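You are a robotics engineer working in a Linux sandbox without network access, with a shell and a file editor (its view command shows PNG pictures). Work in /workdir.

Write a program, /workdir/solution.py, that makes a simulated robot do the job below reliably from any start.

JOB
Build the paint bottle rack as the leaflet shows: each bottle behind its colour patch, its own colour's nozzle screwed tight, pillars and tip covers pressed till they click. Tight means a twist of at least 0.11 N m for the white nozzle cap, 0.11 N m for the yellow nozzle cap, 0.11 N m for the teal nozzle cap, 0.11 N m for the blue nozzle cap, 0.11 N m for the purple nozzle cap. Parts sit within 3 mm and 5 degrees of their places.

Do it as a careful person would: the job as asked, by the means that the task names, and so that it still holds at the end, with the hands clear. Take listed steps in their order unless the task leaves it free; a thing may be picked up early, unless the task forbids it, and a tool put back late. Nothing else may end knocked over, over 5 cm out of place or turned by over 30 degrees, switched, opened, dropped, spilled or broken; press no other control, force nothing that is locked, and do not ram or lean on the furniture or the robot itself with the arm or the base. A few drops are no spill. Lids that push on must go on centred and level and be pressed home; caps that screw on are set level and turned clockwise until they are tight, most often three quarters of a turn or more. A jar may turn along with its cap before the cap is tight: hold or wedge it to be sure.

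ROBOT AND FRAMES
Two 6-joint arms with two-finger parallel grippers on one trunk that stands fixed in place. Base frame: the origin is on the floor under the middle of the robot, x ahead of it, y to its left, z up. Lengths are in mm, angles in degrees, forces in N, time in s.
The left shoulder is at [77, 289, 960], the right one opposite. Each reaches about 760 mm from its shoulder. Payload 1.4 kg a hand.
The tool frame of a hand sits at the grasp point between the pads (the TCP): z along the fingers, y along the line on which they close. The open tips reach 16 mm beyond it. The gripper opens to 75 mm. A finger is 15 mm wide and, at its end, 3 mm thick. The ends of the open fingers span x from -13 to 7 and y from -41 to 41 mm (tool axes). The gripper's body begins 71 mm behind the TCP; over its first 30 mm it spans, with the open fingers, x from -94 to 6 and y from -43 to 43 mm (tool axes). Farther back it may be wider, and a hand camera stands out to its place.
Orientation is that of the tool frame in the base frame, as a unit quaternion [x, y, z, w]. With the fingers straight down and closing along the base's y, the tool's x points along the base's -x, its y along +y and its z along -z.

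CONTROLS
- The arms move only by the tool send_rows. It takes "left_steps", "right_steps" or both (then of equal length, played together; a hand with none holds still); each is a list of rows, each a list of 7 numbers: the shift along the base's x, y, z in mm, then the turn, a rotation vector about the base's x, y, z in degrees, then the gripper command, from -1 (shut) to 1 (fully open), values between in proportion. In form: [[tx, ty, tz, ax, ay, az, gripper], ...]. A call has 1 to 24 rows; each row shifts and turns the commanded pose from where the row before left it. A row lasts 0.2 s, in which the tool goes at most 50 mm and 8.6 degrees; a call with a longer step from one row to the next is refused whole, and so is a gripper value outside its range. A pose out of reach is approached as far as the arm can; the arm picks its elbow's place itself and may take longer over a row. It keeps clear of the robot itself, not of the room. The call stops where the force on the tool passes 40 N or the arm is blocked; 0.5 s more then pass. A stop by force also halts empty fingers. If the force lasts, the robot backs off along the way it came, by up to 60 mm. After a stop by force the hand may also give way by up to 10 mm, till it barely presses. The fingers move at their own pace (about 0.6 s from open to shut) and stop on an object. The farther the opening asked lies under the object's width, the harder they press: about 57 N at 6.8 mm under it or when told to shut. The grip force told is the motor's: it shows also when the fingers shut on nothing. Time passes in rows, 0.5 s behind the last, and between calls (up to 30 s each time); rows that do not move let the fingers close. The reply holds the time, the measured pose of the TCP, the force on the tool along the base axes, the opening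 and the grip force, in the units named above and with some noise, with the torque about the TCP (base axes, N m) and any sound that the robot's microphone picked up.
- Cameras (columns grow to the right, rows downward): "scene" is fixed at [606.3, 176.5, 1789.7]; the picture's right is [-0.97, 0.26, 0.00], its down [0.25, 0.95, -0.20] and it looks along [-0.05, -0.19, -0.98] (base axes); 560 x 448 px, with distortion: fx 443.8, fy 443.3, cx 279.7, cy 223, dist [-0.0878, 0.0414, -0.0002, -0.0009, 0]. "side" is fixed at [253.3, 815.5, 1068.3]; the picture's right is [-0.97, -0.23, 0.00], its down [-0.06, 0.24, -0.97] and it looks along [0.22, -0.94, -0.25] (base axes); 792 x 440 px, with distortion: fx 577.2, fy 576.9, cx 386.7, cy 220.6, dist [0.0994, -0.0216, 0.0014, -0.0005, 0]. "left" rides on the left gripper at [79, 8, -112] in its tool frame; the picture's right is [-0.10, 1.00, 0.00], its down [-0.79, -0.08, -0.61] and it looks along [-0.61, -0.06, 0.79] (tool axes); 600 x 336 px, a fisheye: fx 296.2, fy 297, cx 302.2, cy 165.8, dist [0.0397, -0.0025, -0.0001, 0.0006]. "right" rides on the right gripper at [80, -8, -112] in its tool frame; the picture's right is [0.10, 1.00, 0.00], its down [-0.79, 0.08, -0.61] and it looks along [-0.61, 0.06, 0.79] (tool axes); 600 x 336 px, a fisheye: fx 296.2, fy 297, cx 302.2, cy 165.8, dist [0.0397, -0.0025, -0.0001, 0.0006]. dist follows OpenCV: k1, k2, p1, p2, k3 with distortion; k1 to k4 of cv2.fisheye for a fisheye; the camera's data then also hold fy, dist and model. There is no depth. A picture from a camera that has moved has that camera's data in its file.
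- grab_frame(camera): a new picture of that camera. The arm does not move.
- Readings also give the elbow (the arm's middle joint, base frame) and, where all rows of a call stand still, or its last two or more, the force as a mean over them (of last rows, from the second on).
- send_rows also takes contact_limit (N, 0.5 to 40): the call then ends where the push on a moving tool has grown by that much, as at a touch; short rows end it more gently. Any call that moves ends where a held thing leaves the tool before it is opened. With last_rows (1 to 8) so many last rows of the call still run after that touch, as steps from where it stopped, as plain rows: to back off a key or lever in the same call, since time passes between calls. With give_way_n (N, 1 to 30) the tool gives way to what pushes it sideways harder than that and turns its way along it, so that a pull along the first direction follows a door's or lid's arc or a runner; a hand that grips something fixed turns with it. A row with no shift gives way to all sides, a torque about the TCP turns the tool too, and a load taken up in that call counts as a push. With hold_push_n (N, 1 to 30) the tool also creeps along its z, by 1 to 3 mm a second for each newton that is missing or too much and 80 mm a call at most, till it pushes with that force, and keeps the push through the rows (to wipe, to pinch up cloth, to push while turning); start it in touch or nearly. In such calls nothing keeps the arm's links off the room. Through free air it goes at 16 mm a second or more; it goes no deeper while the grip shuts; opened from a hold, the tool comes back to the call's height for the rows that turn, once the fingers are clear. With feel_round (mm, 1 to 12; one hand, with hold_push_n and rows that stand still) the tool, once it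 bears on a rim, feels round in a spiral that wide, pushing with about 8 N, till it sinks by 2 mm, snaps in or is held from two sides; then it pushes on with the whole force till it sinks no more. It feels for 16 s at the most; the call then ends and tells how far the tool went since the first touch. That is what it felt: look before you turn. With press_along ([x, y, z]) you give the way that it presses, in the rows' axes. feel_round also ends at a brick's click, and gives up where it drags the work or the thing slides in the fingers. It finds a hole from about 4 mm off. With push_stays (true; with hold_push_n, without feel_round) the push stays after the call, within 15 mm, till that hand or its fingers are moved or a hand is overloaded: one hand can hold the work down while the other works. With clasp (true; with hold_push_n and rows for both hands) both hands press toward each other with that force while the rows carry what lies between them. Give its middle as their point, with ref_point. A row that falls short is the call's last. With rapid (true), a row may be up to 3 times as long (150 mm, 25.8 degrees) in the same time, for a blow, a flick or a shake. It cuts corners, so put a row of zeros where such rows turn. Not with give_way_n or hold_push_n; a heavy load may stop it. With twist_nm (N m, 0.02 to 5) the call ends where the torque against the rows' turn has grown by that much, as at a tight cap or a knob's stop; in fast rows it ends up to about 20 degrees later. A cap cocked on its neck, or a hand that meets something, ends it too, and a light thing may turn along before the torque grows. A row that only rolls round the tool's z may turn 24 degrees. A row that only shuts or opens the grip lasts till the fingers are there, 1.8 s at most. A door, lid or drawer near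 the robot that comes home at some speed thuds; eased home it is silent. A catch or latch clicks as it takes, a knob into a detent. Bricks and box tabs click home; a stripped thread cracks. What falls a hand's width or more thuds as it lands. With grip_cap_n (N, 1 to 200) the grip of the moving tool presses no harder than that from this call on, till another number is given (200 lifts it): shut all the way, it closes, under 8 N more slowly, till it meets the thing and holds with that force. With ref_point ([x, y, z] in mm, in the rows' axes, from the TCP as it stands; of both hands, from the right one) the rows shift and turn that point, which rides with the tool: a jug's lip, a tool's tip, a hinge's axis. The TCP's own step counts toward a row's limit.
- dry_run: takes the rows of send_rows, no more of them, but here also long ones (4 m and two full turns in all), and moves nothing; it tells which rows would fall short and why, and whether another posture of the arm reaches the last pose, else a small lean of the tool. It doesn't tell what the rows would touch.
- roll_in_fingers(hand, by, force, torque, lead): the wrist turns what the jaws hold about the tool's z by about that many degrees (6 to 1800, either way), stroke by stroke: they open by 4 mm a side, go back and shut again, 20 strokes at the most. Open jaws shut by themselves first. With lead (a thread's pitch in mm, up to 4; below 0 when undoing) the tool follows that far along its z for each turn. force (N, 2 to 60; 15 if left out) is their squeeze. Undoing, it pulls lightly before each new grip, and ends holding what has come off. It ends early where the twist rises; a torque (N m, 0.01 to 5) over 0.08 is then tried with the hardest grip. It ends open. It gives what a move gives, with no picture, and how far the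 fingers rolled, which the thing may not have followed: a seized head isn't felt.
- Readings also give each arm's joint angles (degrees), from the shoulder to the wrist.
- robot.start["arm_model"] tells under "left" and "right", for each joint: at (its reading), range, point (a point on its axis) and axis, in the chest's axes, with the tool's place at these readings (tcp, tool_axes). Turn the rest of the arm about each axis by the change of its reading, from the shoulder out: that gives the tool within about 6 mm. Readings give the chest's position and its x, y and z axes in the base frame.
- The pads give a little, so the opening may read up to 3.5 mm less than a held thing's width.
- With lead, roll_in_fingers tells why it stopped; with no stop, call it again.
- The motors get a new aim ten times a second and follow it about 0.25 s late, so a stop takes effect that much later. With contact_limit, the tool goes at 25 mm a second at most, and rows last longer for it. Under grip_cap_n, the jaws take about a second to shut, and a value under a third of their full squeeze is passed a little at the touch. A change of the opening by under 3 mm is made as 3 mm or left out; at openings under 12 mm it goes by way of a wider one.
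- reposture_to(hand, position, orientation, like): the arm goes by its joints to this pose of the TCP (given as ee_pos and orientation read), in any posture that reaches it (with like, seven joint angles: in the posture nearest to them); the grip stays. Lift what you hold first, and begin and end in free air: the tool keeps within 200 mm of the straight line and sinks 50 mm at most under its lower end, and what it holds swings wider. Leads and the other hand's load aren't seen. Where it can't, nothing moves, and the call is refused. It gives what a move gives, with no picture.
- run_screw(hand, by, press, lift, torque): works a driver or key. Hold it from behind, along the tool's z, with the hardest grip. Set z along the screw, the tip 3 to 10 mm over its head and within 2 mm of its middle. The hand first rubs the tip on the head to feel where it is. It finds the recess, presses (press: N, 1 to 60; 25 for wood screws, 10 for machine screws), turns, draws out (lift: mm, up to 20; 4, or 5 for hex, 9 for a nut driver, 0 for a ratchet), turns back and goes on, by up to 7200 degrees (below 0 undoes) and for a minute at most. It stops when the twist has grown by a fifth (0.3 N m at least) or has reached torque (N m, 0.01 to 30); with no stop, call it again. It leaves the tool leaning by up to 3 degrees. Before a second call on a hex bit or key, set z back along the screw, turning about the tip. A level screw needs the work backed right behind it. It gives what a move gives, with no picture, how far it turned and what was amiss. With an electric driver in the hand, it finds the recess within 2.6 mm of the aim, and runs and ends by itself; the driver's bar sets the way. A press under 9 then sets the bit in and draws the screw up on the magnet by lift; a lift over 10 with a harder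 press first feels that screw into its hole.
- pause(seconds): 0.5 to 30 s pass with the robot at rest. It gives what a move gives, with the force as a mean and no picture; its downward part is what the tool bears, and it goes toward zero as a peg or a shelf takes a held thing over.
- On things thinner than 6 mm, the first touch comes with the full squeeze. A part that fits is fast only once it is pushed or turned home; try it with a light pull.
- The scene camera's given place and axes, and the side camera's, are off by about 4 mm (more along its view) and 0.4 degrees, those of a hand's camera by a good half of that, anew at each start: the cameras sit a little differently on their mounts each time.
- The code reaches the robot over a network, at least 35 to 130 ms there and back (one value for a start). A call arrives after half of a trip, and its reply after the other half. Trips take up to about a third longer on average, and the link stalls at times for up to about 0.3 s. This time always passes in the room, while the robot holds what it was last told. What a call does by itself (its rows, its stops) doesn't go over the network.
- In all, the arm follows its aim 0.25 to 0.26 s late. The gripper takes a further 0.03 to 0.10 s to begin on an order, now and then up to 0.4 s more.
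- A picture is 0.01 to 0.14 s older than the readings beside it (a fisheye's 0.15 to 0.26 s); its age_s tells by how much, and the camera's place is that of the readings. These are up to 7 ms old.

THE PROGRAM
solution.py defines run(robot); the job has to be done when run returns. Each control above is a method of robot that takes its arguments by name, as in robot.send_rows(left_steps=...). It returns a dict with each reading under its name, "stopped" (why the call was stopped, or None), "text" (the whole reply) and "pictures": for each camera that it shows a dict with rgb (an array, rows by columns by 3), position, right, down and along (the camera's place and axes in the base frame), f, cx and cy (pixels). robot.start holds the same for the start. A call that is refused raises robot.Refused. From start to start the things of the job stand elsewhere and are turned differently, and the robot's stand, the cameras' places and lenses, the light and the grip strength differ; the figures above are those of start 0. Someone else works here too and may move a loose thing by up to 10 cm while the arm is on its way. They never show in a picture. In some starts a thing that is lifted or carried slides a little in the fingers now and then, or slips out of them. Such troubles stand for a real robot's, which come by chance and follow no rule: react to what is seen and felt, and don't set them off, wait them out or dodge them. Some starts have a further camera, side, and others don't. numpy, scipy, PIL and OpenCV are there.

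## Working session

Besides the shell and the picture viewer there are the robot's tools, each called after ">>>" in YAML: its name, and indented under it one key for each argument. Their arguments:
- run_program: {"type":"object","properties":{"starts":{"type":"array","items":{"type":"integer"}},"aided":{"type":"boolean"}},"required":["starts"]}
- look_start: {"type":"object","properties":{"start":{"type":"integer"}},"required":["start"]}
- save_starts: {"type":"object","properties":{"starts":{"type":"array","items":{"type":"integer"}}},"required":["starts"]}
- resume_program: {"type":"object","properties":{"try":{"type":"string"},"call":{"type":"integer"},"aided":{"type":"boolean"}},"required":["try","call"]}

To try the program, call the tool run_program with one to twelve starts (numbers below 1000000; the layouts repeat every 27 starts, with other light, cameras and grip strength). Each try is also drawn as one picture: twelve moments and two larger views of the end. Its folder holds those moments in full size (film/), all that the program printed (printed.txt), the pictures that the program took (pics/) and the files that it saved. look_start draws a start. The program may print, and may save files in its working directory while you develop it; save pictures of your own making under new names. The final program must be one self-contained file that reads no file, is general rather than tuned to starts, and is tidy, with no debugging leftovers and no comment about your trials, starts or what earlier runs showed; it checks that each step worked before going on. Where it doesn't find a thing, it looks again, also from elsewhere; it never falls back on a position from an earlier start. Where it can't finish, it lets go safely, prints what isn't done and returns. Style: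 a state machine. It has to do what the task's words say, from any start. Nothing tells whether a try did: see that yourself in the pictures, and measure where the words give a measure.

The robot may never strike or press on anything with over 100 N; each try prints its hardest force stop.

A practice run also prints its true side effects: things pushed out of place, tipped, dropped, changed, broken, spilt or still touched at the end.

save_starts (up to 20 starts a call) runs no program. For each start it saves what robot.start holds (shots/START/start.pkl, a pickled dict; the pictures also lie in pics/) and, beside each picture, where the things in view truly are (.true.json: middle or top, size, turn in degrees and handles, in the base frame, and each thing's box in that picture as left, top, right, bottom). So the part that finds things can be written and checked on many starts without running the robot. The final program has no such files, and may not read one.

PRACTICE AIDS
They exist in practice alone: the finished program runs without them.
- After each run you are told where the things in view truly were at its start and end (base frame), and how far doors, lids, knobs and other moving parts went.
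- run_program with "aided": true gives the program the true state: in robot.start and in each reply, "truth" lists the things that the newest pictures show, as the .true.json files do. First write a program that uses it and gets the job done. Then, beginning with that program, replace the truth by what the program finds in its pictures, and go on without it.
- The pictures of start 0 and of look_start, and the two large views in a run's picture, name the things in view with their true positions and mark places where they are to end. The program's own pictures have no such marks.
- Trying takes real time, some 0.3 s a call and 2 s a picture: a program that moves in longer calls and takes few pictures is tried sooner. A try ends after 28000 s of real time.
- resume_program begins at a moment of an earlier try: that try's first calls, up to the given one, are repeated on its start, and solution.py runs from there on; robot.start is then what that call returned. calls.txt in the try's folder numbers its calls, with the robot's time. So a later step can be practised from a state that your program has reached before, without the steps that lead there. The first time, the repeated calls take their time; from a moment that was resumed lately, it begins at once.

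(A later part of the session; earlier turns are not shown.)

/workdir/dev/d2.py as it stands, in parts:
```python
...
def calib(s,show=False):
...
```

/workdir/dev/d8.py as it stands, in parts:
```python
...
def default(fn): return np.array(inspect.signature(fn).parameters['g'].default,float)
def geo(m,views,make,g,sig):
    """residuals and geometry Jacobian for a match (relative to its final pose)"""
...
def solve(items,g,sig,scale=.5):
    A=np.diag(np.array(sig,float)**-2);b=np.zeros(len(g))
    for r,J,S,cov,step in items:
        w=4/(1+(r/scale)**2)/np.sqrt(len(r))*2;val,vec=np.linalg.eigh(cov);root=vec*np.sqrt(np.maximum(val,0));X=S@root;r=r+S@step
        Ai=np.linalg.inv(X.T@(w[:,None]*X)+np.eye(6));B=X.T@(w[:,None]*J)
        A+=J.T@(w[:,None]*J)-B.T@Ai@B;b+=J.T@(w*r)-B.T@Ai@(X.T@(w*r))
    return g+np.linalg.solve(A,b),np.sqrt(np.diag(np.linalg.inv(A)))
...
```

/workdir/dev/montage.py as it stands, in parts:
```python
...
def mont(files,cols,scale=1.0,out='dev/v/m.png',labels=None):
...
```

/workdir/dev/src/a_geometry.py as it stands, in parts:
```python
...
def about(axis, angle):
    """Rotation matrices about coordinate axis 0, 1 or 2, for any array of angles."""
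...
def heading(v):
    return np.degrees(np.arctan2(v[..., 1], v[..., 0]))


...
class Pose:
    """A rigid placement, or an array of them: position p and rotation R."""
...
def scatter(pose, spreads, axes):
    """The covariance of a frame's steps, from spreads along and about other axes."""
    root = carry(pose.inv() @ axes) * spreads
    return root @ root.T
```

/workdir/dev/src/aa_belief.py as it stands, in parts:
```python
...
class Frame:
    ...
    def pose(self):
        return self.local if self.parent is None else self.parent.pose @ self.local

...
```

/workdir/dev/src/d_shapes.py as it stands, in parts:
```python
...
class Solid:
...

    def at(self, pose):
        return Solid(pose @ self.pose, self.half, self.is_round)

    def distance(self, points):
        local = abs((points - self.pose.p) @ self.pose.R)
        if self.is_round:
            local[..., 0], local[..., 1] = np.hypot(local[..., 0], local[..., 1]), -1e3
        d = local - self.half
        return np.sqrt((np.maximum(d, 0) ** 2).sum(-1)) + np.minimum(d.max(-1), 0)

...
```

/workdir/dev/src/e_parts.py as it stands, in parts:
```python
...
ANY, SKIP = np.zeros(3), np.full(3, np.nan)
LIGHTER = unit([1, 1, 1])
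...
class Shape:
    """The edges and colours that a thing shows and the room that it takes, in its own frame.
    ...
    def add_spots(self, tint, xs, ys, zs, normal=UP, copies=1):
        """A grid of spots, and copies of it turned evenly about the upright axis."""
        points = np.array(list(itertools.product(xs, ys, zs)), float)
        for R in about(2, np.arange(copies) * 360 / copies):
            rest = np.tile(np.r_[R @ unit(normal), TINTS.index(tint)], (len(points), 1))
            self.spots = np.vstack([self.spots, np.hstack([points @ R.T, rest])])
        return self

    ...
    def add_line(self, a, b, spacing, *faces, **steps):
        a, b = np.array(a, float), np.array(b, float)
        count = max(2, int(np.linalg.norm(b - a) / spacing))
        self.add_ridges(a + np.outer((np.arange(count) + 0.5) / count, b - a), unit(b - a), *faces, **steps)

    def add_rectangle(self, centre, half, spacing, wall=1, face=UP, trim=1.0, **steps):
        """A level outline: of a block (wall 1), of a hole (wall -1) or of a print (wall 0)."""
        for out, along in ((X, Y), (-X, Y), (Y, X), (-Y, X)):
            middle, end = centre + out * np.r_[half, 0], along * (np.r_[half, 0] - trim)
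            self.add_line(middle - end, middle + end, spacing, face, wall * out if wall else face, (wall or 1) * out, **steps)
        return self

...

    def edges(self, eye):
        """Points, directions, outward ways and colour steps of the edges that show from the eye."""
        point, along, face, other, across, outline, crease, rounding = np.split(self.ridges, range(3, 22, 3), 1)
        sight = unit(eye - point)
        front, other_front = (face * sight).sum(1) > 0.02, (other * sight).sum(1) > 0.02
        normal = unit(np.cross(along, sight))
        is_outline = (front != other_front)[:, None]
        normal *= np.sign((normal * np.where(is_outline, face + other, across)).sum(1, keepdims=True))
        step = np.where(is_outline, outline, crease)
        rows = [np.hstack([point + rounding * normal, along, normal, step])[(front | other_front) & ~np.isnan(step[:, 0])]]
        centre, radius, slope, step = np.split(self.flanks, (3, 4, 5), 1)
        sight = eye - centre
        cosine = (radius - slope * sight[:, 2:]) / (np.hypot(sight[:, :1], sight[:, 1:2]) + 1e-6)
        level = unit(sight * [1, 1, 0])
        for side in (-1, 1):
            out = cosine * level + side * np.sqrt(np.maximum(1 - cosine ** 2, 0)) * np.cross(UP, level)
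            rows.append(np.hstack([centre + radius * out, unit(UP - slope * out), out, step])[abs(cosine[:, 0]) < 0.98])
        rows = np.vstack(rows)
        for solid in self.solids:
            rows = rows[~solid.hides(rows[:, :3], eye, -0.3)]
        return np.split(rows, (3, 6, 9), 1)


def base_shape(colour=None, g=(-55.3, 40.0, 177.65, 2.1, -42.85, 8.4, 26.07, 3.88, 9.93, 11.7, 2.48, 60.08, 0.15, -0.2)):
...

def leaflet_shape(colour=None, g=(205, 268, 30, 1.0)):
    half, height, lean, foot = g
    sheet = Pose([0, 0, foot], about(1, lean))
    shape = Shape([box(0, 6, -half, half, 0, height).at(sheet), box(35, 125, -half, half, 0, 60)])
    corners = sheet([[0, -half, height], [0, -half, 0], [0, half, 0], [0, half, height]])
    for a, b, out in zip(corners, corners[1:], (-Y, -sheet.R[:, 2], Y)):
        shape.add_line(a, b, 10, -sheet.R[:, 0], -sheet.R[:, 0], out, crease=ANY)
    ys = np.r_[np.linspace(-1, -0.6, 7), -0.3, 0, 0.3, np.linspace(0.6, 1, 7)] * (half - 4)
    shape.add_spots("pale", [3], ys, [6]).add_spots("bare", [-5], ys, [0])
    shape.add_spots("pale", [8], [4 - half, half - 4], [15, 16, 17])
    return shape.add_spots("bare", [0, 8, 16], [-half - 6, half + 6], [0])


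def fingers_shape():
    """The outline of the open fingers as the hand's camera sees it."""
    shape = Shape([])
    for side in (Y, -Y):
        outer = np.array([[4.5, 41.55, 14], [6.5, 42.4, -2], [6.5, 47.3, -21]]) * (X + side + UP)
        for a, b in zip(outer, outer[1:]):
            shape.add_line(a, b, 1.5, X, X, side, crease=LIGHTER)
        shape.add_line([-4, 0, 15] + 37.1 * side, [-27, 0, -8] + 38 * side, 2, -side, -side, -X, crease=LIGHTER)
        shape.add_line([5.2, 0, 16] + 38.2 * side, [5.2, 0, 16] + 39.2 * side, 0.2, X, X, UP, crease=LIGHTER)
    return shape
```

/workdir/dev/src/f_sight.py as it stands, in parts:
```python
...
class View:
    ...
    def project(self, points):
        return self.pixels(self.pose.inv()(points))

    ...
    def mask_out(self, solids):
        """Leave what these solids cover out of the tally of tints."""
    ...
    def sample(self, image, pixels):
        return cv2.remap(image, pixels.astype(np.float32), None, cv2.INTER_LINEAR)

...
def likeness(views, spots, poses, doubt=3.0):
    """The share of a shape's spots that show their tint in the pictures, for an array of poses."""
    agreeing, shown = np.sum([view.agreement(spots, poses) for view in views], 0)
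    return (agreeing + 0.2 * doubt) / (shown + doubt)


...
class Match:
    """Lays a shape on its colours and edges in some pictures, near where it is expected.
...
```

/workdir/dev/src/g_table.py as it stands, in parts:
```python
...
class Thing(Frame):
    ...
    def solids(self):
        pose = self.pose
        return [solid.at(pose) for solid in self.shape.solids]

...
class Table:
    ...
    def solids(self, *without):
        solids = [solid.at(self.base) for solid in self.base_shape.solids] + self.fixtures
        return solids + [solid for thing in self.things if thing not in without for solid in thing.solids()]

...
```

View /workdir/dev/v/m.png

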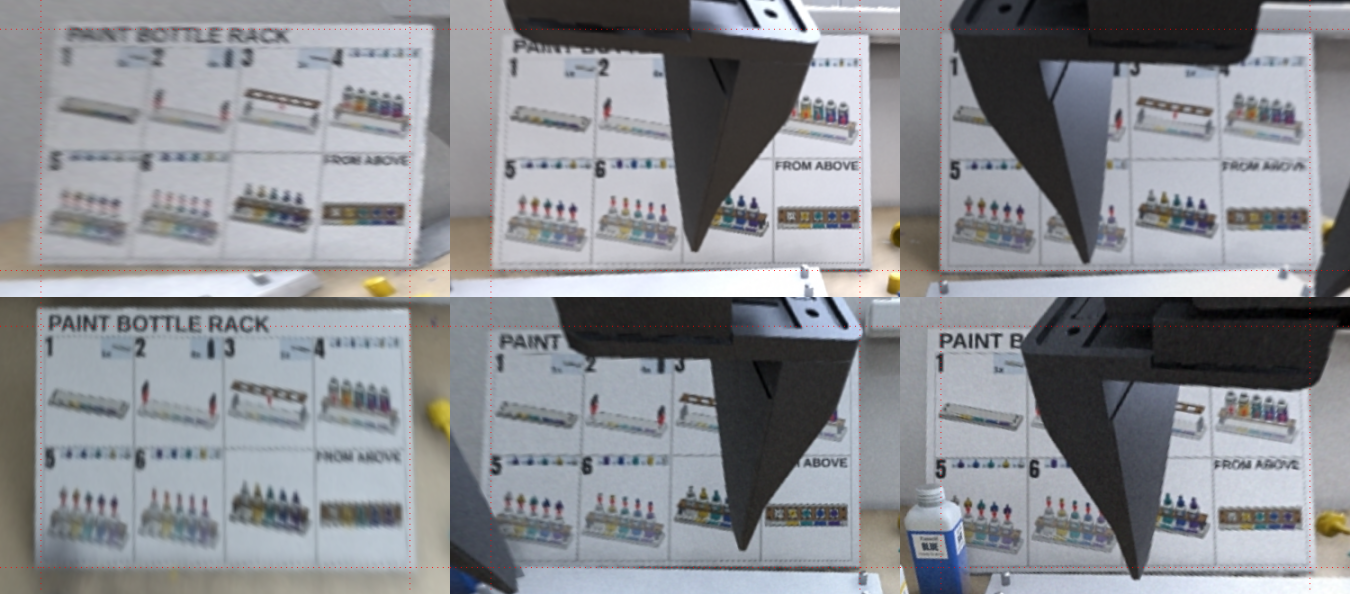

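```bash
cd /workdir; python - <<'E'
p='dev/src/e_parts.py';s=open(p).read()
i=s.index('def leaflet_shape');j=s.index('def fingers_shape')
s=s[:i]+'''def leaflet_shape(colour=None, g=(207, 262, 35, 2.5)):
    half, height, lean, foot = g
    sheet = Pose([0, 0, foot], about(1, lean))
    shape = Shape([box(0, 6, -half, half, 0, height).at(sheet), box(35, 125, -half, half, 0, 60)])
    corners = sheet([[0, -half, height], [0, -half, 0], [0, half, 0], [0, half, height]])
    for a, b, out in zip(corners, np.roll(corners, -1, 0), (-Y, -sheet.R[:, 2], Y, sheet.R[:, 2])):
        shape.add_line(a, b, 10, -sheet.R[:, 0], -sheet.R[:, 0], out, crease=-LIGHTER if out[1] or out[2] > 0 else ANY)
    ys = np.r_[np.linspace(-1, -0.6, 7), -0.3, 0, 0.3, np.linspace(0.6, 1, 7)] * (half - 4)
    shape.add_spots("pale", [3], ys, [6]).add_spots("bare", [-5], ys, [0])
    shape.add_spots("pale", [8], [4 - half, half - 4], [13, 14, 15])
    return shape.add_spots("bare", [0, 8, 16], [-half - 6, half + 6], [0])


'''+s[j:]
open(p,'w').write(s)
E
cat > dev/e4.py <<'E'
exec(open('/workdir/dev/d8.py').read().split("\nif __name__")[0])
W={}
for s in DATA:
    bel,M,base,V=calib(s);W[s]=M,base,[V[i] for i in (0,1,2,5,6,9,10,11,12,13,14,18,19,22,23)]
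    for v in W[s][2]: v.mask_out([x.at(base.pose) for x in base_shape().solids])
g=default(leaflet_shape)
for it in range(4):
    items=[];out=[]
    for s,(M,base,V) in W.items():
        p=base.pose@Pose([83,5,-22.6]);cov=scatter(p,[8,22,0,0,0,4],p);m=Match(V,leaflet_shape(None,g),p,cov,[x.at(base.pose) for x in base_shape().solids])
        out.append([m.support,*base.pose.inv()(m.pose.p)[:2],heading(m.pose.R[:,0])-heading(base.pose.R[:,0]),likeness(V,leaflet_shape(None,g).spots,Pose(m.pose.p[None],m.pose.R[None]))[0],*m.pose.p[:2],heading(m.pose.R[:,0])])
        if m.support>.3: items.append((*geo(m,V,lambda g:leaflet_shape(None,g),g,0),cov,m.step))
    g,d=solve(items,g,[10,10,3,3],1.5 if it<2 else .6);print('LEAF',g,d,np.mean(out,0)[0])
print(np.array(out).T)
E
python dev/e4.py | tail -12
```

```text
LEAF [206.97 261.67  34.92   2.72] [0.09 0.22 0.07 0.13] 0.37950040185918105
LEAF [206.83 261.31  34.87   3.02] [0.09 0.22 0.07 0.13] 0.3941584783284915
LEAF [206.85 261.1   34.85   3.13] [0.11 0.28 0.09 0.16] 0.41044705746410187
LEAF [206.81 260.96  34.83   3.24] [0.11 0.29 0.09 0.16] 0.4087015505884723
[[   0.48    0.38    0.35    0.41    0.38    0.45    0.25    0.42    0.5     0.44    0.25    0.49    0.52]
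 [  68.84   84.43   80.63   87.17   86.48   73.4    73.43   74.88   86.6    81.81   75.69   82.91   93.54]
 [  29.04    4.54  -19.37  -11.     -3.54   19.74    8.84    3.44  -10.95   26.46   10.45  -24.75  -18.71]
 [  -2.81    2.56   -1.93   -1.25    2.91   -1.22   -2.85    1.11    2.33   -3.74   -1.74   -3.64   -1.98]
 [   0.79    0.67    0.7     0.72    0.64    0.78    0.59    0.7     0.72    0.76    0.63    0.76    0.68]
 [ 552.89  667.22  715.05  729.67  573.54  608.06  715.13  617.51  671.92  620.39  566.62  666.68  675.48]
 [ 103.44   25.79   51.63  -89.26   16.56   41.62   37.52  -76.29  -96.52   44.4    33.92  -48.14 -101.62]
 [  -2.56    2.49   -1.64   -0.92    3.06   -0.97   -2.48    1.26    2.05   -4.29   -1.82   -3.29   -1.81]]
```

```bash
cd /workdir; python - <<'E'
p='dev/src/e_parts.py';s=open(p).read()
i=s.index('def leaflet_shape');j=s.index('def fingers_shape')
s=s[:i]+'''def leaflet_shape(colour=None, g=(207, 35, 2.5, -56, -145, 12.5, 45.5)):
    """The sheet on its stand, known by its outline and by the dark picture of the rack from above."""
    half, lean, foot = g[:3]
    face = Shape([box(-262, 0, -half, half, -6, 0)])
    face.add_rectangle([-131, 0, 0], [131, half], 20, wall=0, crease=ANY)
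    face.add_rectangle([g[3], g[4], 0], g[5:7], 4, wall=0, crease=LIGHTER)
    face.add_spots("bare", [-64, -48], np.linspace(-186, -104, 9), [0]).add_spots("pale", [-75, -37], np.linspace(-186, -104, 5), [0])
    face.add_spots("pale", [-64, -56, -48], [-201, -196], [0]).add_spots("pale", [-12], np.linspace(-200, 200, 9), [0])
    shape = face.at(Pose([0, 0, foot], about(1, lean + 90) @ about(0, 180) @ about(2, 0)))
    shape.solids.append(box(35, 125, -half, half, 0, 60))
    return shape


'''+s[j:]
s=s.replace('''    def edges(self, eye):''','''    def at(self, pose):
        """The same shape, without its flanks, as part of another frame."""
        shape = Shape([solid.at(pose) for solid in self.solids])
        ways = self.ridges[:, 3:15].reshape(-1, 4, 3) @ pose.R.T
        shape.ridges = np.hstack([pose(self.ridges[:, :3]), ways.reshape(-1, 12), self.ridges[:, 15:]])
        shape.spots = np.hstack([pose(self.spots[:, :3]), self.spots[:, 3:6] @ pose.R.T, self.spots[:, 6:]])
        return shape

    def edges(self, eye):''')
# face frame: x up the sheet
s=s.replace("box(-262, 0, -half, half, -6, 0)","box(0, 262, -half, half, -6, 0)").replace("[-131, 0, 0]","[131, 0, 0]").replace("g=(207, 35, 2.5, -56,","g=(207, 35, 2.5, 56,")
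s=s.replace('[-64, -48], np','[48, 64], np').replace('[-75, -37]','[37, 75]').replace('[-64, -56, -48]','[48, 56, 64]').replace('"pale", [-12]','"pale", [12]').replace("about(1, lean + 90) @ about(0, 180) @ about(2, 0)","about(1, lean - 90)")
open(p,'w').write(s)
E
sed -i 's/\[10,10,3,3\]/[5,2,2,3,3,3,3]/' dev/e4.py; python dev/e4.py | tail -12
```

```text
LEAF [ 206.87   35.11    2.97   56.18 -145.41   12.33   45.55] [0.09 0.08 0.13 2.12 0.16 2.12 0.13] 0.4291869058692612
LEAF [ 206.78   35.21    3.5    56.32 -145.83   12.21   45.47] [0.09 0.08 0.13 2.12 0.16 2.12 0.13] 0.45038994794760223
LEAF [ 206.63   35.17    3.71   56.39 -146.08   12.14   45.55] [0.11 0.09 0.15 2.12 0.19 2.12 0.16] 0.49528535811633895
LEAF [ 206.57   35.2     3.93   56.39 -146.32   12.09   45.58] [0.12 0.1  0.16 0.12 0.21 0.06 0.17] 0.4798050861256149
[[   0.47    0.52    0.47    0.61    0.37    0.58    0.4     0.47    0.6     0.45    0.2     0.51    0.6 ]
 [  72.39   82.49   89.77   90.21   82.51   74.06   74.88   77.86   91.31   81.7    71.76   83.23   92.69]
 [  16.37   42.26  -31.3   -23.51   17.06   19.89   54.5     1.6   -14.11   20.32    1.42  -23.98  -27.58]
 [  -3.58    2.3    -2.02   -0.26    1.81   -1.21   -3.41    0.96    1.79   -1.7    -3.71   -3.79   -2.05]
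 [   0.8     0.82    0.81    0.76    0.68    0.85    0.79    0.78    0.75    0.85    0.55    0.72    0.69]
 [ 556.51  665.33  724.25  732.78  569.52  608.72  716.3   620.49  676.62  620.21  562.68  666.99  674.66]
 [  90.78   63.51   39.75 -101.75   37.14   41.77   83.19  -78.13  -99.71   38.27   24.9   -47.37 -110.5 ]
 [  -3.33    2.23   -1.73    0.07    1.95   -0.96   -3.05    1.1     1.52   -2.25   -3.8    -3.44   -1.88]]
```

```bash
cd /workdir; cat > dev/e4.py <<'E'
exec(open('/workdir/dev/d8.py').read().split("\nif __name__")[0])
ims=[];g=(206.6,35.2,3.9,56.4,-146.3,12.1,45.6)
for s in DATA:
    bel,M,base,V=calib(s);V=[V[i] for i in (0,1,2,5,6,9,10,11,12,13,14,18,19,22,23)];bs=[x.at(base.pose) for x in base_shape().solids]
    for v in V: v.mask_out(bs)
    p=base.pose@Pose([83,5,-22.6]);cov=scatter(p,[8,22,0,0,0,4],p);m=Match(V,leaflet_shape(None,g),p,cov,bs)
    S=m.pose@Pose([0,0,g[2]],about(1,g[1]))
    z,y=np.mgrid[100:-25:-1,-60:-240:-1];P=S(np.stack([0*y,y,z],-1).reshape(-1,3));A=0;Wt=0
    for v in V[1:]:
        at=v.project(P).reshape(*y.shape,2);w=v.sample(v.open,at)[...,None]*1.;A=A+w*v.sample(v.rgb,at);Wt=Wt+w
    im=(A/(Wt+1e-6))[...,::-1].astype(np.uint8).copy();im[::5,207-60]=(0,0,255);im[100,::5]=(0,0,255);im[[32,56],41:133:5]=(0,0,255);im[32:56:5,[41,132]]=(0,0,255)
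    ims.append(im)
mont(ims,7,1,labels=list(DATA))
E
python dev/e4.py >/dev/null
```

```text
(no output)
```

View /workdir/dev/v/m.png

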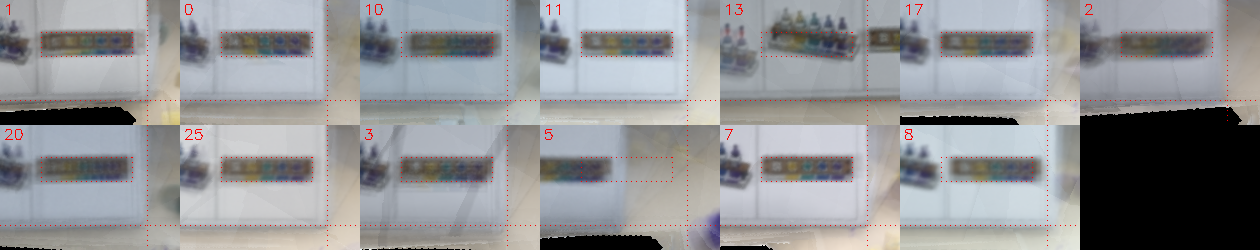

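```bash
cd /workdir; grep -rl "twist_nm" --include=*.py . | head; ls runs | tr '\n' ' '; ls runs/022_start0 | head -20; cat solution.py
```

```text
./runs/022_start0/solution.py
003_start3 005_start0 006_start0 007_start0 007_start3 007_start4 008_start0 009_start0 010_start0 011_start0 012_start0 013_start0 013_start3 014_start0 015_start0 016_start0 016_start3 016_start4 017_start0 018_start0 019_start0 020_start0 021_start0 022_start0 023_start0 025_start1 026_start0 026_start10 026_start11 026_start13 026_start17 026_start2 026_start20 026_start25 026_start3 026_start5 026_start7 026_start8 calls.txt
film
film.png
log.txt
pics
printed.txt
solution.py
v01.pkl
v01_v.png
v02.pkl
v02_v.png
v03.pkl
v03_v.png
v04.pkl
v04_v.png
exec(open('/workdir/dev/col.py').read())
```

```bash
cd /workdir; cat runs/022_start0/solution.py; cat runs/022_start0/log.txt | cut -c1-200 | tail -42; echo ------; cat runs/023_start0/solution.py; tail -25 runs/023_start0/log.txt | cut -c1-160
```

```text
exec(open('/workdir/dev/exp2.py').read())
def run(robot):
  H=setup(robot,0,'/workdir/runs/019_start0/cap.pkl');tb=H.table;B=tb.base
  a=H.arms[0];robot.send_rows(left_steps=[[0,0,0,0,0,0,42/37.5-1]]*3);a.grip=42/37.5-1;a.take(robot.pause(seconds=.5));a.resync();H.arms[1].resync()
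  try:
    t=tb.of(CAP,'white')[0];t.pose=Pose([588.5,140,838.5]);a.seen=Pose([-2.5,-2,1])
    def tr():
        c,b,d=tru(robot,'white nozzle cap','white square bottle','rack deck');return 'TRUE %s rel %d b %s %d %d deck %s %d'%(np.array(c[0][:2])-b[0][:2],wrap(c[1]-b[1]),np.array(b[0]).astype(int),b[1],b[2],d[0][:2],d[1])
    def tool(az,lean=52,dz=0): R=hand_rotation(az,lean);return Pose(t.pose([0,0,9+dz])+5.5*toward(az)-R@TIP,R)
    def mom(): 
        r=a.reply;return 'az %.1f F %s M %s t%.1f'%(heading(a.pose.R[:,2]),np.array(r['left_wrist_force']),np.array(r['left_moment']),r['time_s'])
    for n in (15,30,30):
        a.follow([a.joints(tool(z)) for z in np.linspace(heading(a.pose.R[:,2]),35,13)[1:]],rest=1)
        a.set_opening(0,24)
        st=a.rows(a.rows_for([a.aim(q,np.sign(q-p)) for Q in [[a.joints(tool(z)) for z in np.linspace(35,-65,n+1)]] for p,q in zip(Q,Q[1:])][:23])+a.still(1),twist_nm=.2)['stopped'];print(mom(),tr())
        a.set_opening(42,200)
        if st: a.resync()
    a.move(a.pose.shifted(50*UP));t.pose=Pose([589,140.5,837.5])
    leg=bring(H,tb.of(COVER,'white'),lambda c:[t.pose@Pose([0,0,25])]);a=leg.arm;cap=t;t=H.thing
    TR=lambda:tru(robot,'white tip cover','white nozzle cap')
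    def tr():
        c,b=TR();print('  TRUE d',np.array(c[0][:2])-b[0][:2],'z',c[0][2]-9.6,'tilt',c[2],'b',b[0],b[1],b[2])
    g=hover(H,leg,17.5,7,[.15,.15,0],cap);tr();c,b=TR()
    p=a.pose@H.held;print('held',H.held.p);H.held=a.pose.inv()@Pose(g.p*[1,1,0]+[c[0][0]-b[0][0],c[0][1]-b[0][1],c[0][2]-9.6]-(p.R[:,2]*9.6)*[1,1,0],p.R);print('held',H.held.p)
    for k,off in enumerate(([2.5,2.5],[-2,-2],[0,0])):
        print('OFF',off);gg=g.shifted([*off,0]);a.line_up(H.held,gg,[.15,.15,0],7);tr()
        a.lower(H.held,gg,9);tr()
        if k<2: a.move(g.shifted(9*UP)@H.held.inv(),step=5,rest=2)
    a.move(g.shifted(-15*UP)@H.held.inv(),step=4);tr()
    for F in (2,4,6,8,10,12,14,16,18,20,22):
        press_home(H,a,g.shifted(-17*UP),(F,));tr()
        if a.heard: break
    H.look(a);t.pose=leg.goal;t.fitted=True;H.let_go(a,25);H.look(a);tr()
  except Exception:
    import traceback;traceback.print_exc(file=sys.stdout)
  flush_views()
    set_opening (0, 24) -> 29.7 22.3
    take ['stopped in row 12 (left hand): the torque grew by the amount asked; the commanded pose is now the measured one']
az -35.7 F [ 4.2 -0.8  0.6] M [-0.03  0.04 -0.12] t587.7 TRUE [0. 0.] rel -149 b [590 141 797] 176 1 deck [589.0, 21.0] -90
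    set_opening (42, 200) -> 41.9 0.0
    set_opening (0, 24) -> 29.7 19.6
    take ['stopped in row 4 (left hand): the torque grew by the amount asked; the commanded pose is now the measured one']
az 30.7 F [-7.4  3.7 -0.9] M [-0.01 -0.1  -0.07] t595.3 TRUE [0. 1.] rel -149 b [588 140 798] 176 1 deck [588.0, 20.0] -90
    set_opening (42, 200) -> 41.9 0.1
    set_opening (0, 24) -> 29.7 20.1
    take ['stopped in row 3 (left hand): the torque grew by the amount asked; the commanded pose is now the measured one']
az 31.9 F [-6.3  5.1 -1.3] M [-0.02 -0.09 -0.08] t603.0 TRUE [0. 0.] rel -149 b [588 140 798] 176 0 deck [588.0, 20.0] -90
    set_opening (42, 200) -> 41.9 0.0
LEG white cover right -3/45 60/45 False 22 [455. 210. 720.]
  look 1 t615
    anchor [ 0.1 -0.8 -0.8 -0.   0.1 -0.1] n5 s0.62 d[2.1 2.9 1.9]
    refit [-0.6  1.8 -0.   3.2] n40 s0.98 d[0.7 0.1 8. ]
    line_up True [ -5.4   0.7 -13.8  -0.2   1.5  -0.3] t618
    lower [-0.8  0.5 -2.  -0.2  0.3 -0.3]
    set_opening (0, 200) -> 12.5 56.9
  look 2 t623
    see_held [-0.2 -0.2  0.8 -0.  -0.   0. ] n17 s0.74 d[0.4 0.2 0.8]
  look 3 t630
    anchor [-0.8  1.2 -2.  -0.4 -0.1 -0. ] n34 s0.76 d[0.6 1.4 1. ]
    lower [ 3.7 -1.1 -7.6  0.1 -0.2 -0.3]
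    set_opening (22.4, 200) -> 22.4 0.0
LEG white cover left -14/45 -15/45 True 10 [589.  140.5 862.5]
  look 4 t646
    anchor [-5.9  5.2  1.8 -0.   0.2  0.1] n224 s0.85 d[1.1 1.1 0.7]
Traceback (most recent call last):
  File "solution.py", line 19, in run
    leg=bring(H,tb.of(COVER,'white'),lambda c:[t.pose@Pose([0,0,25])]);a=leg.arm;cap=t;t=H.thing
  File "<string>", line 45, in bring
  File "/workdir/dev/src/j_hands.py", line 81, in take
    self.refit(arm, view, thing)
    ~~~~~~~~~~^^^^^^^^^^^^^^^^^^
  File "<string>", line 11, in w
  File "/workdir/dev/src/j_hands.py", line 64, in refit
    raise Trouble(f"the {thing} is not where it was")
<run_path>.Trouble: the white cover is not where it was
------
exec(open('/workdir/dev/exp2.py').read())
def run(robot):
  H=setup(robot,0,'/workdir/runs/019_start0/cap.pkl');tb=H.table;B=tb.base
  a=H.arms[0];robot.send_rows(left_steps=[[0,0,0,0,0,0,42/37.5-1]]*3);a.grip=42/37.5-1;a.take(robot.pause(seconds=.5));a.resync();H.arms[1].resync()
  try:
    t=tb.of(CAP,'white')[0];t.pose=Pose([588.5,140,838.5]);a.seen=Pose([-2.5,-2,1])
    def tr():
        c,b,d=tru(robot,'white nozzle cap','white square bottle','rack deck');return 'TRUE %s rel %d b %s %d %d deck %s %d'%(np.array(c[0][:2])-b[0][:2],wrap(c[1]-b[1]),np.array(b[0]).astype(int),b[1],b[2],d[0][:2],d[1])
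    def tool(az,lean=52,dz=0): R=hand_rotation(az,lean);return Pose(t.pose([0,0,9+dz])+5.5*toward(az)-R@TIP,R)
    def mom(): 
        r=a.reply;return 'az %.1f F %s M %s t%.1f'%(heading(a.pose.R[:,2]),np.array(r['left_wrist_force']),np.array(r['left_moment']),r['time_s'])
    a.move(a.pose.shifted(50*UP));t.pose=Pose([589,140.5,837.5])
    leg=bring(H,tb.of(COVER,'white'),lambda c:[t.pose@Pose([0,0,25])]);a=leg.arm;cap=t;t=H.thing
    TR=lambda:tru(robot,'white tip cover','white nozzle cap')
    def tr():
        c,b=TR();print('  TRUE d',np.array(c[0][:2])-b[0][:2],'z',c[0][2]-9.6,'tilt',c[2],'b',b[0],b[1],b[2])
    g=hover(H,leg,17.5,7,[.15,.15,0],cap);tr();c,b=TR()
    p=a.pose@H.held;print('held',H.held.p);H.held=a.pose.inv()@Pose(g.p*[1,1,0]+[c[0][0]-b[0][0],c[0][1]-b[0][1],c[0][2]-9.6]-(p.R[:,2]*9.6)*[1,1,0],p.R);print('held',H.held.p)
    for k,off in enumerate(([2.5,2.5],[-2,-2],[0,0])):
        print('OFF',off);gg=g.shifted([*off,0]);a.line_up(H.held,gg,[.15,.15,0],7);tr()
        a.lower(H.held,gg,9);tr()
        if k<2: a.move(g.shifted(9*UP)@H.held.inv(),step=5,rest=2)
    a.move(g.shifted(-15*UP)@H.held.inv(),step=4);tr()
    for F in (2,4,6,8,10,12,14,16,18,20,22):
        press_home(H,a,g.shifted(-17*UP),(F,));tr()
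        if a.heard: break
    H.look(a);t.pose=leg.goal;t.fitted=True;H.let_go(a,25);H.look(a);tr()
  except Exception:
    import traceback;traceback.print_exc(file=sys.stdout)
  flush_views()
    line_up True [-0.7  0.  -4.4  0.4 -0.8  0.4] t673
  TRUE d [-2. -2.] z 884.4 tilt 1 b [589.0, 140.0, 859.0] 27.0 0
    lower [-0.2 -0.3  1.5  0.3 -1.3  0.4]
  TRUE d [-2. -2.] z 880.4 tilt 1 b [589.0, 140.0, 859.0] 27.0 0
OFF [0, 0]
    line_up True [-0.9  0.7 -6.5  0.3 -0.3  0.2] t682
  TRUE d [ 0. -2.] z 887.4 tilt 1 b [589.0, 140.0, 859.0] 27.0 0
    lower [ 1.1  0.9  5.5  0.  -1.5  0.3]
  TRUE d [-1. -1.] z 875.4 tilt 2 b [588.0, 139.0, 859.0] 27.0 1
  TRUE d [0. 0.] z 868.4 tilt 1 b [590.0, 140.0, 859.0] 28.0 0
  F 2 [-1.8  0.7 -3.6  0.1  0.4 -0.1] [3.89, -0.95, 4.55]
  TRUE d [0. 0.] z 868.4 tilt 1 b [591.0, 140.0, 859.0] 28.0 1
  F 4 [-1.1  0.3 -1.7  0.1  0.1 -0.1] [0.28, -0.2, 6.45]
  TRUE d [1. 0.] z 868.4 tilt 1 b [590.0, 140.0, 859.0] 28.0 1
  F 6 [-0.4  0.4 -0.7  0.1 -0.1 -0.1] [1.68, -0.54, 8.67]
  TRUE d [1. 0.] z 868.4 tilt 1 b [590.0, 140.0, 859.0] 28.0 1
  F 8 [-0.2 -0.8  0.6  0.1 -0.2 -0.2] [1.89, -0.86, 10.92]
  TRUE d [1. 0.] z 868.4 tilt 1 b [590.0, 140.0, 859.0] 28.0 0
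    take ['heard: snap']
  F 10 [ 2.7  0.7  3.  -0.  -0.7 -0. ] [0.99, -0.3, 11.63]
  TRUE d [0. 0.] z 867.4 tilt 1 b [589.0, 140.0, 859.0] 28.0 0
  look 8 t698
    set_opening (22.4, 200) -> 22.4 0.1
  look 9 t701
  TRUE d [0. 0.] z 867.4 tilt 0 b [589.0, 140.0, 859.0] 28.0 0
```

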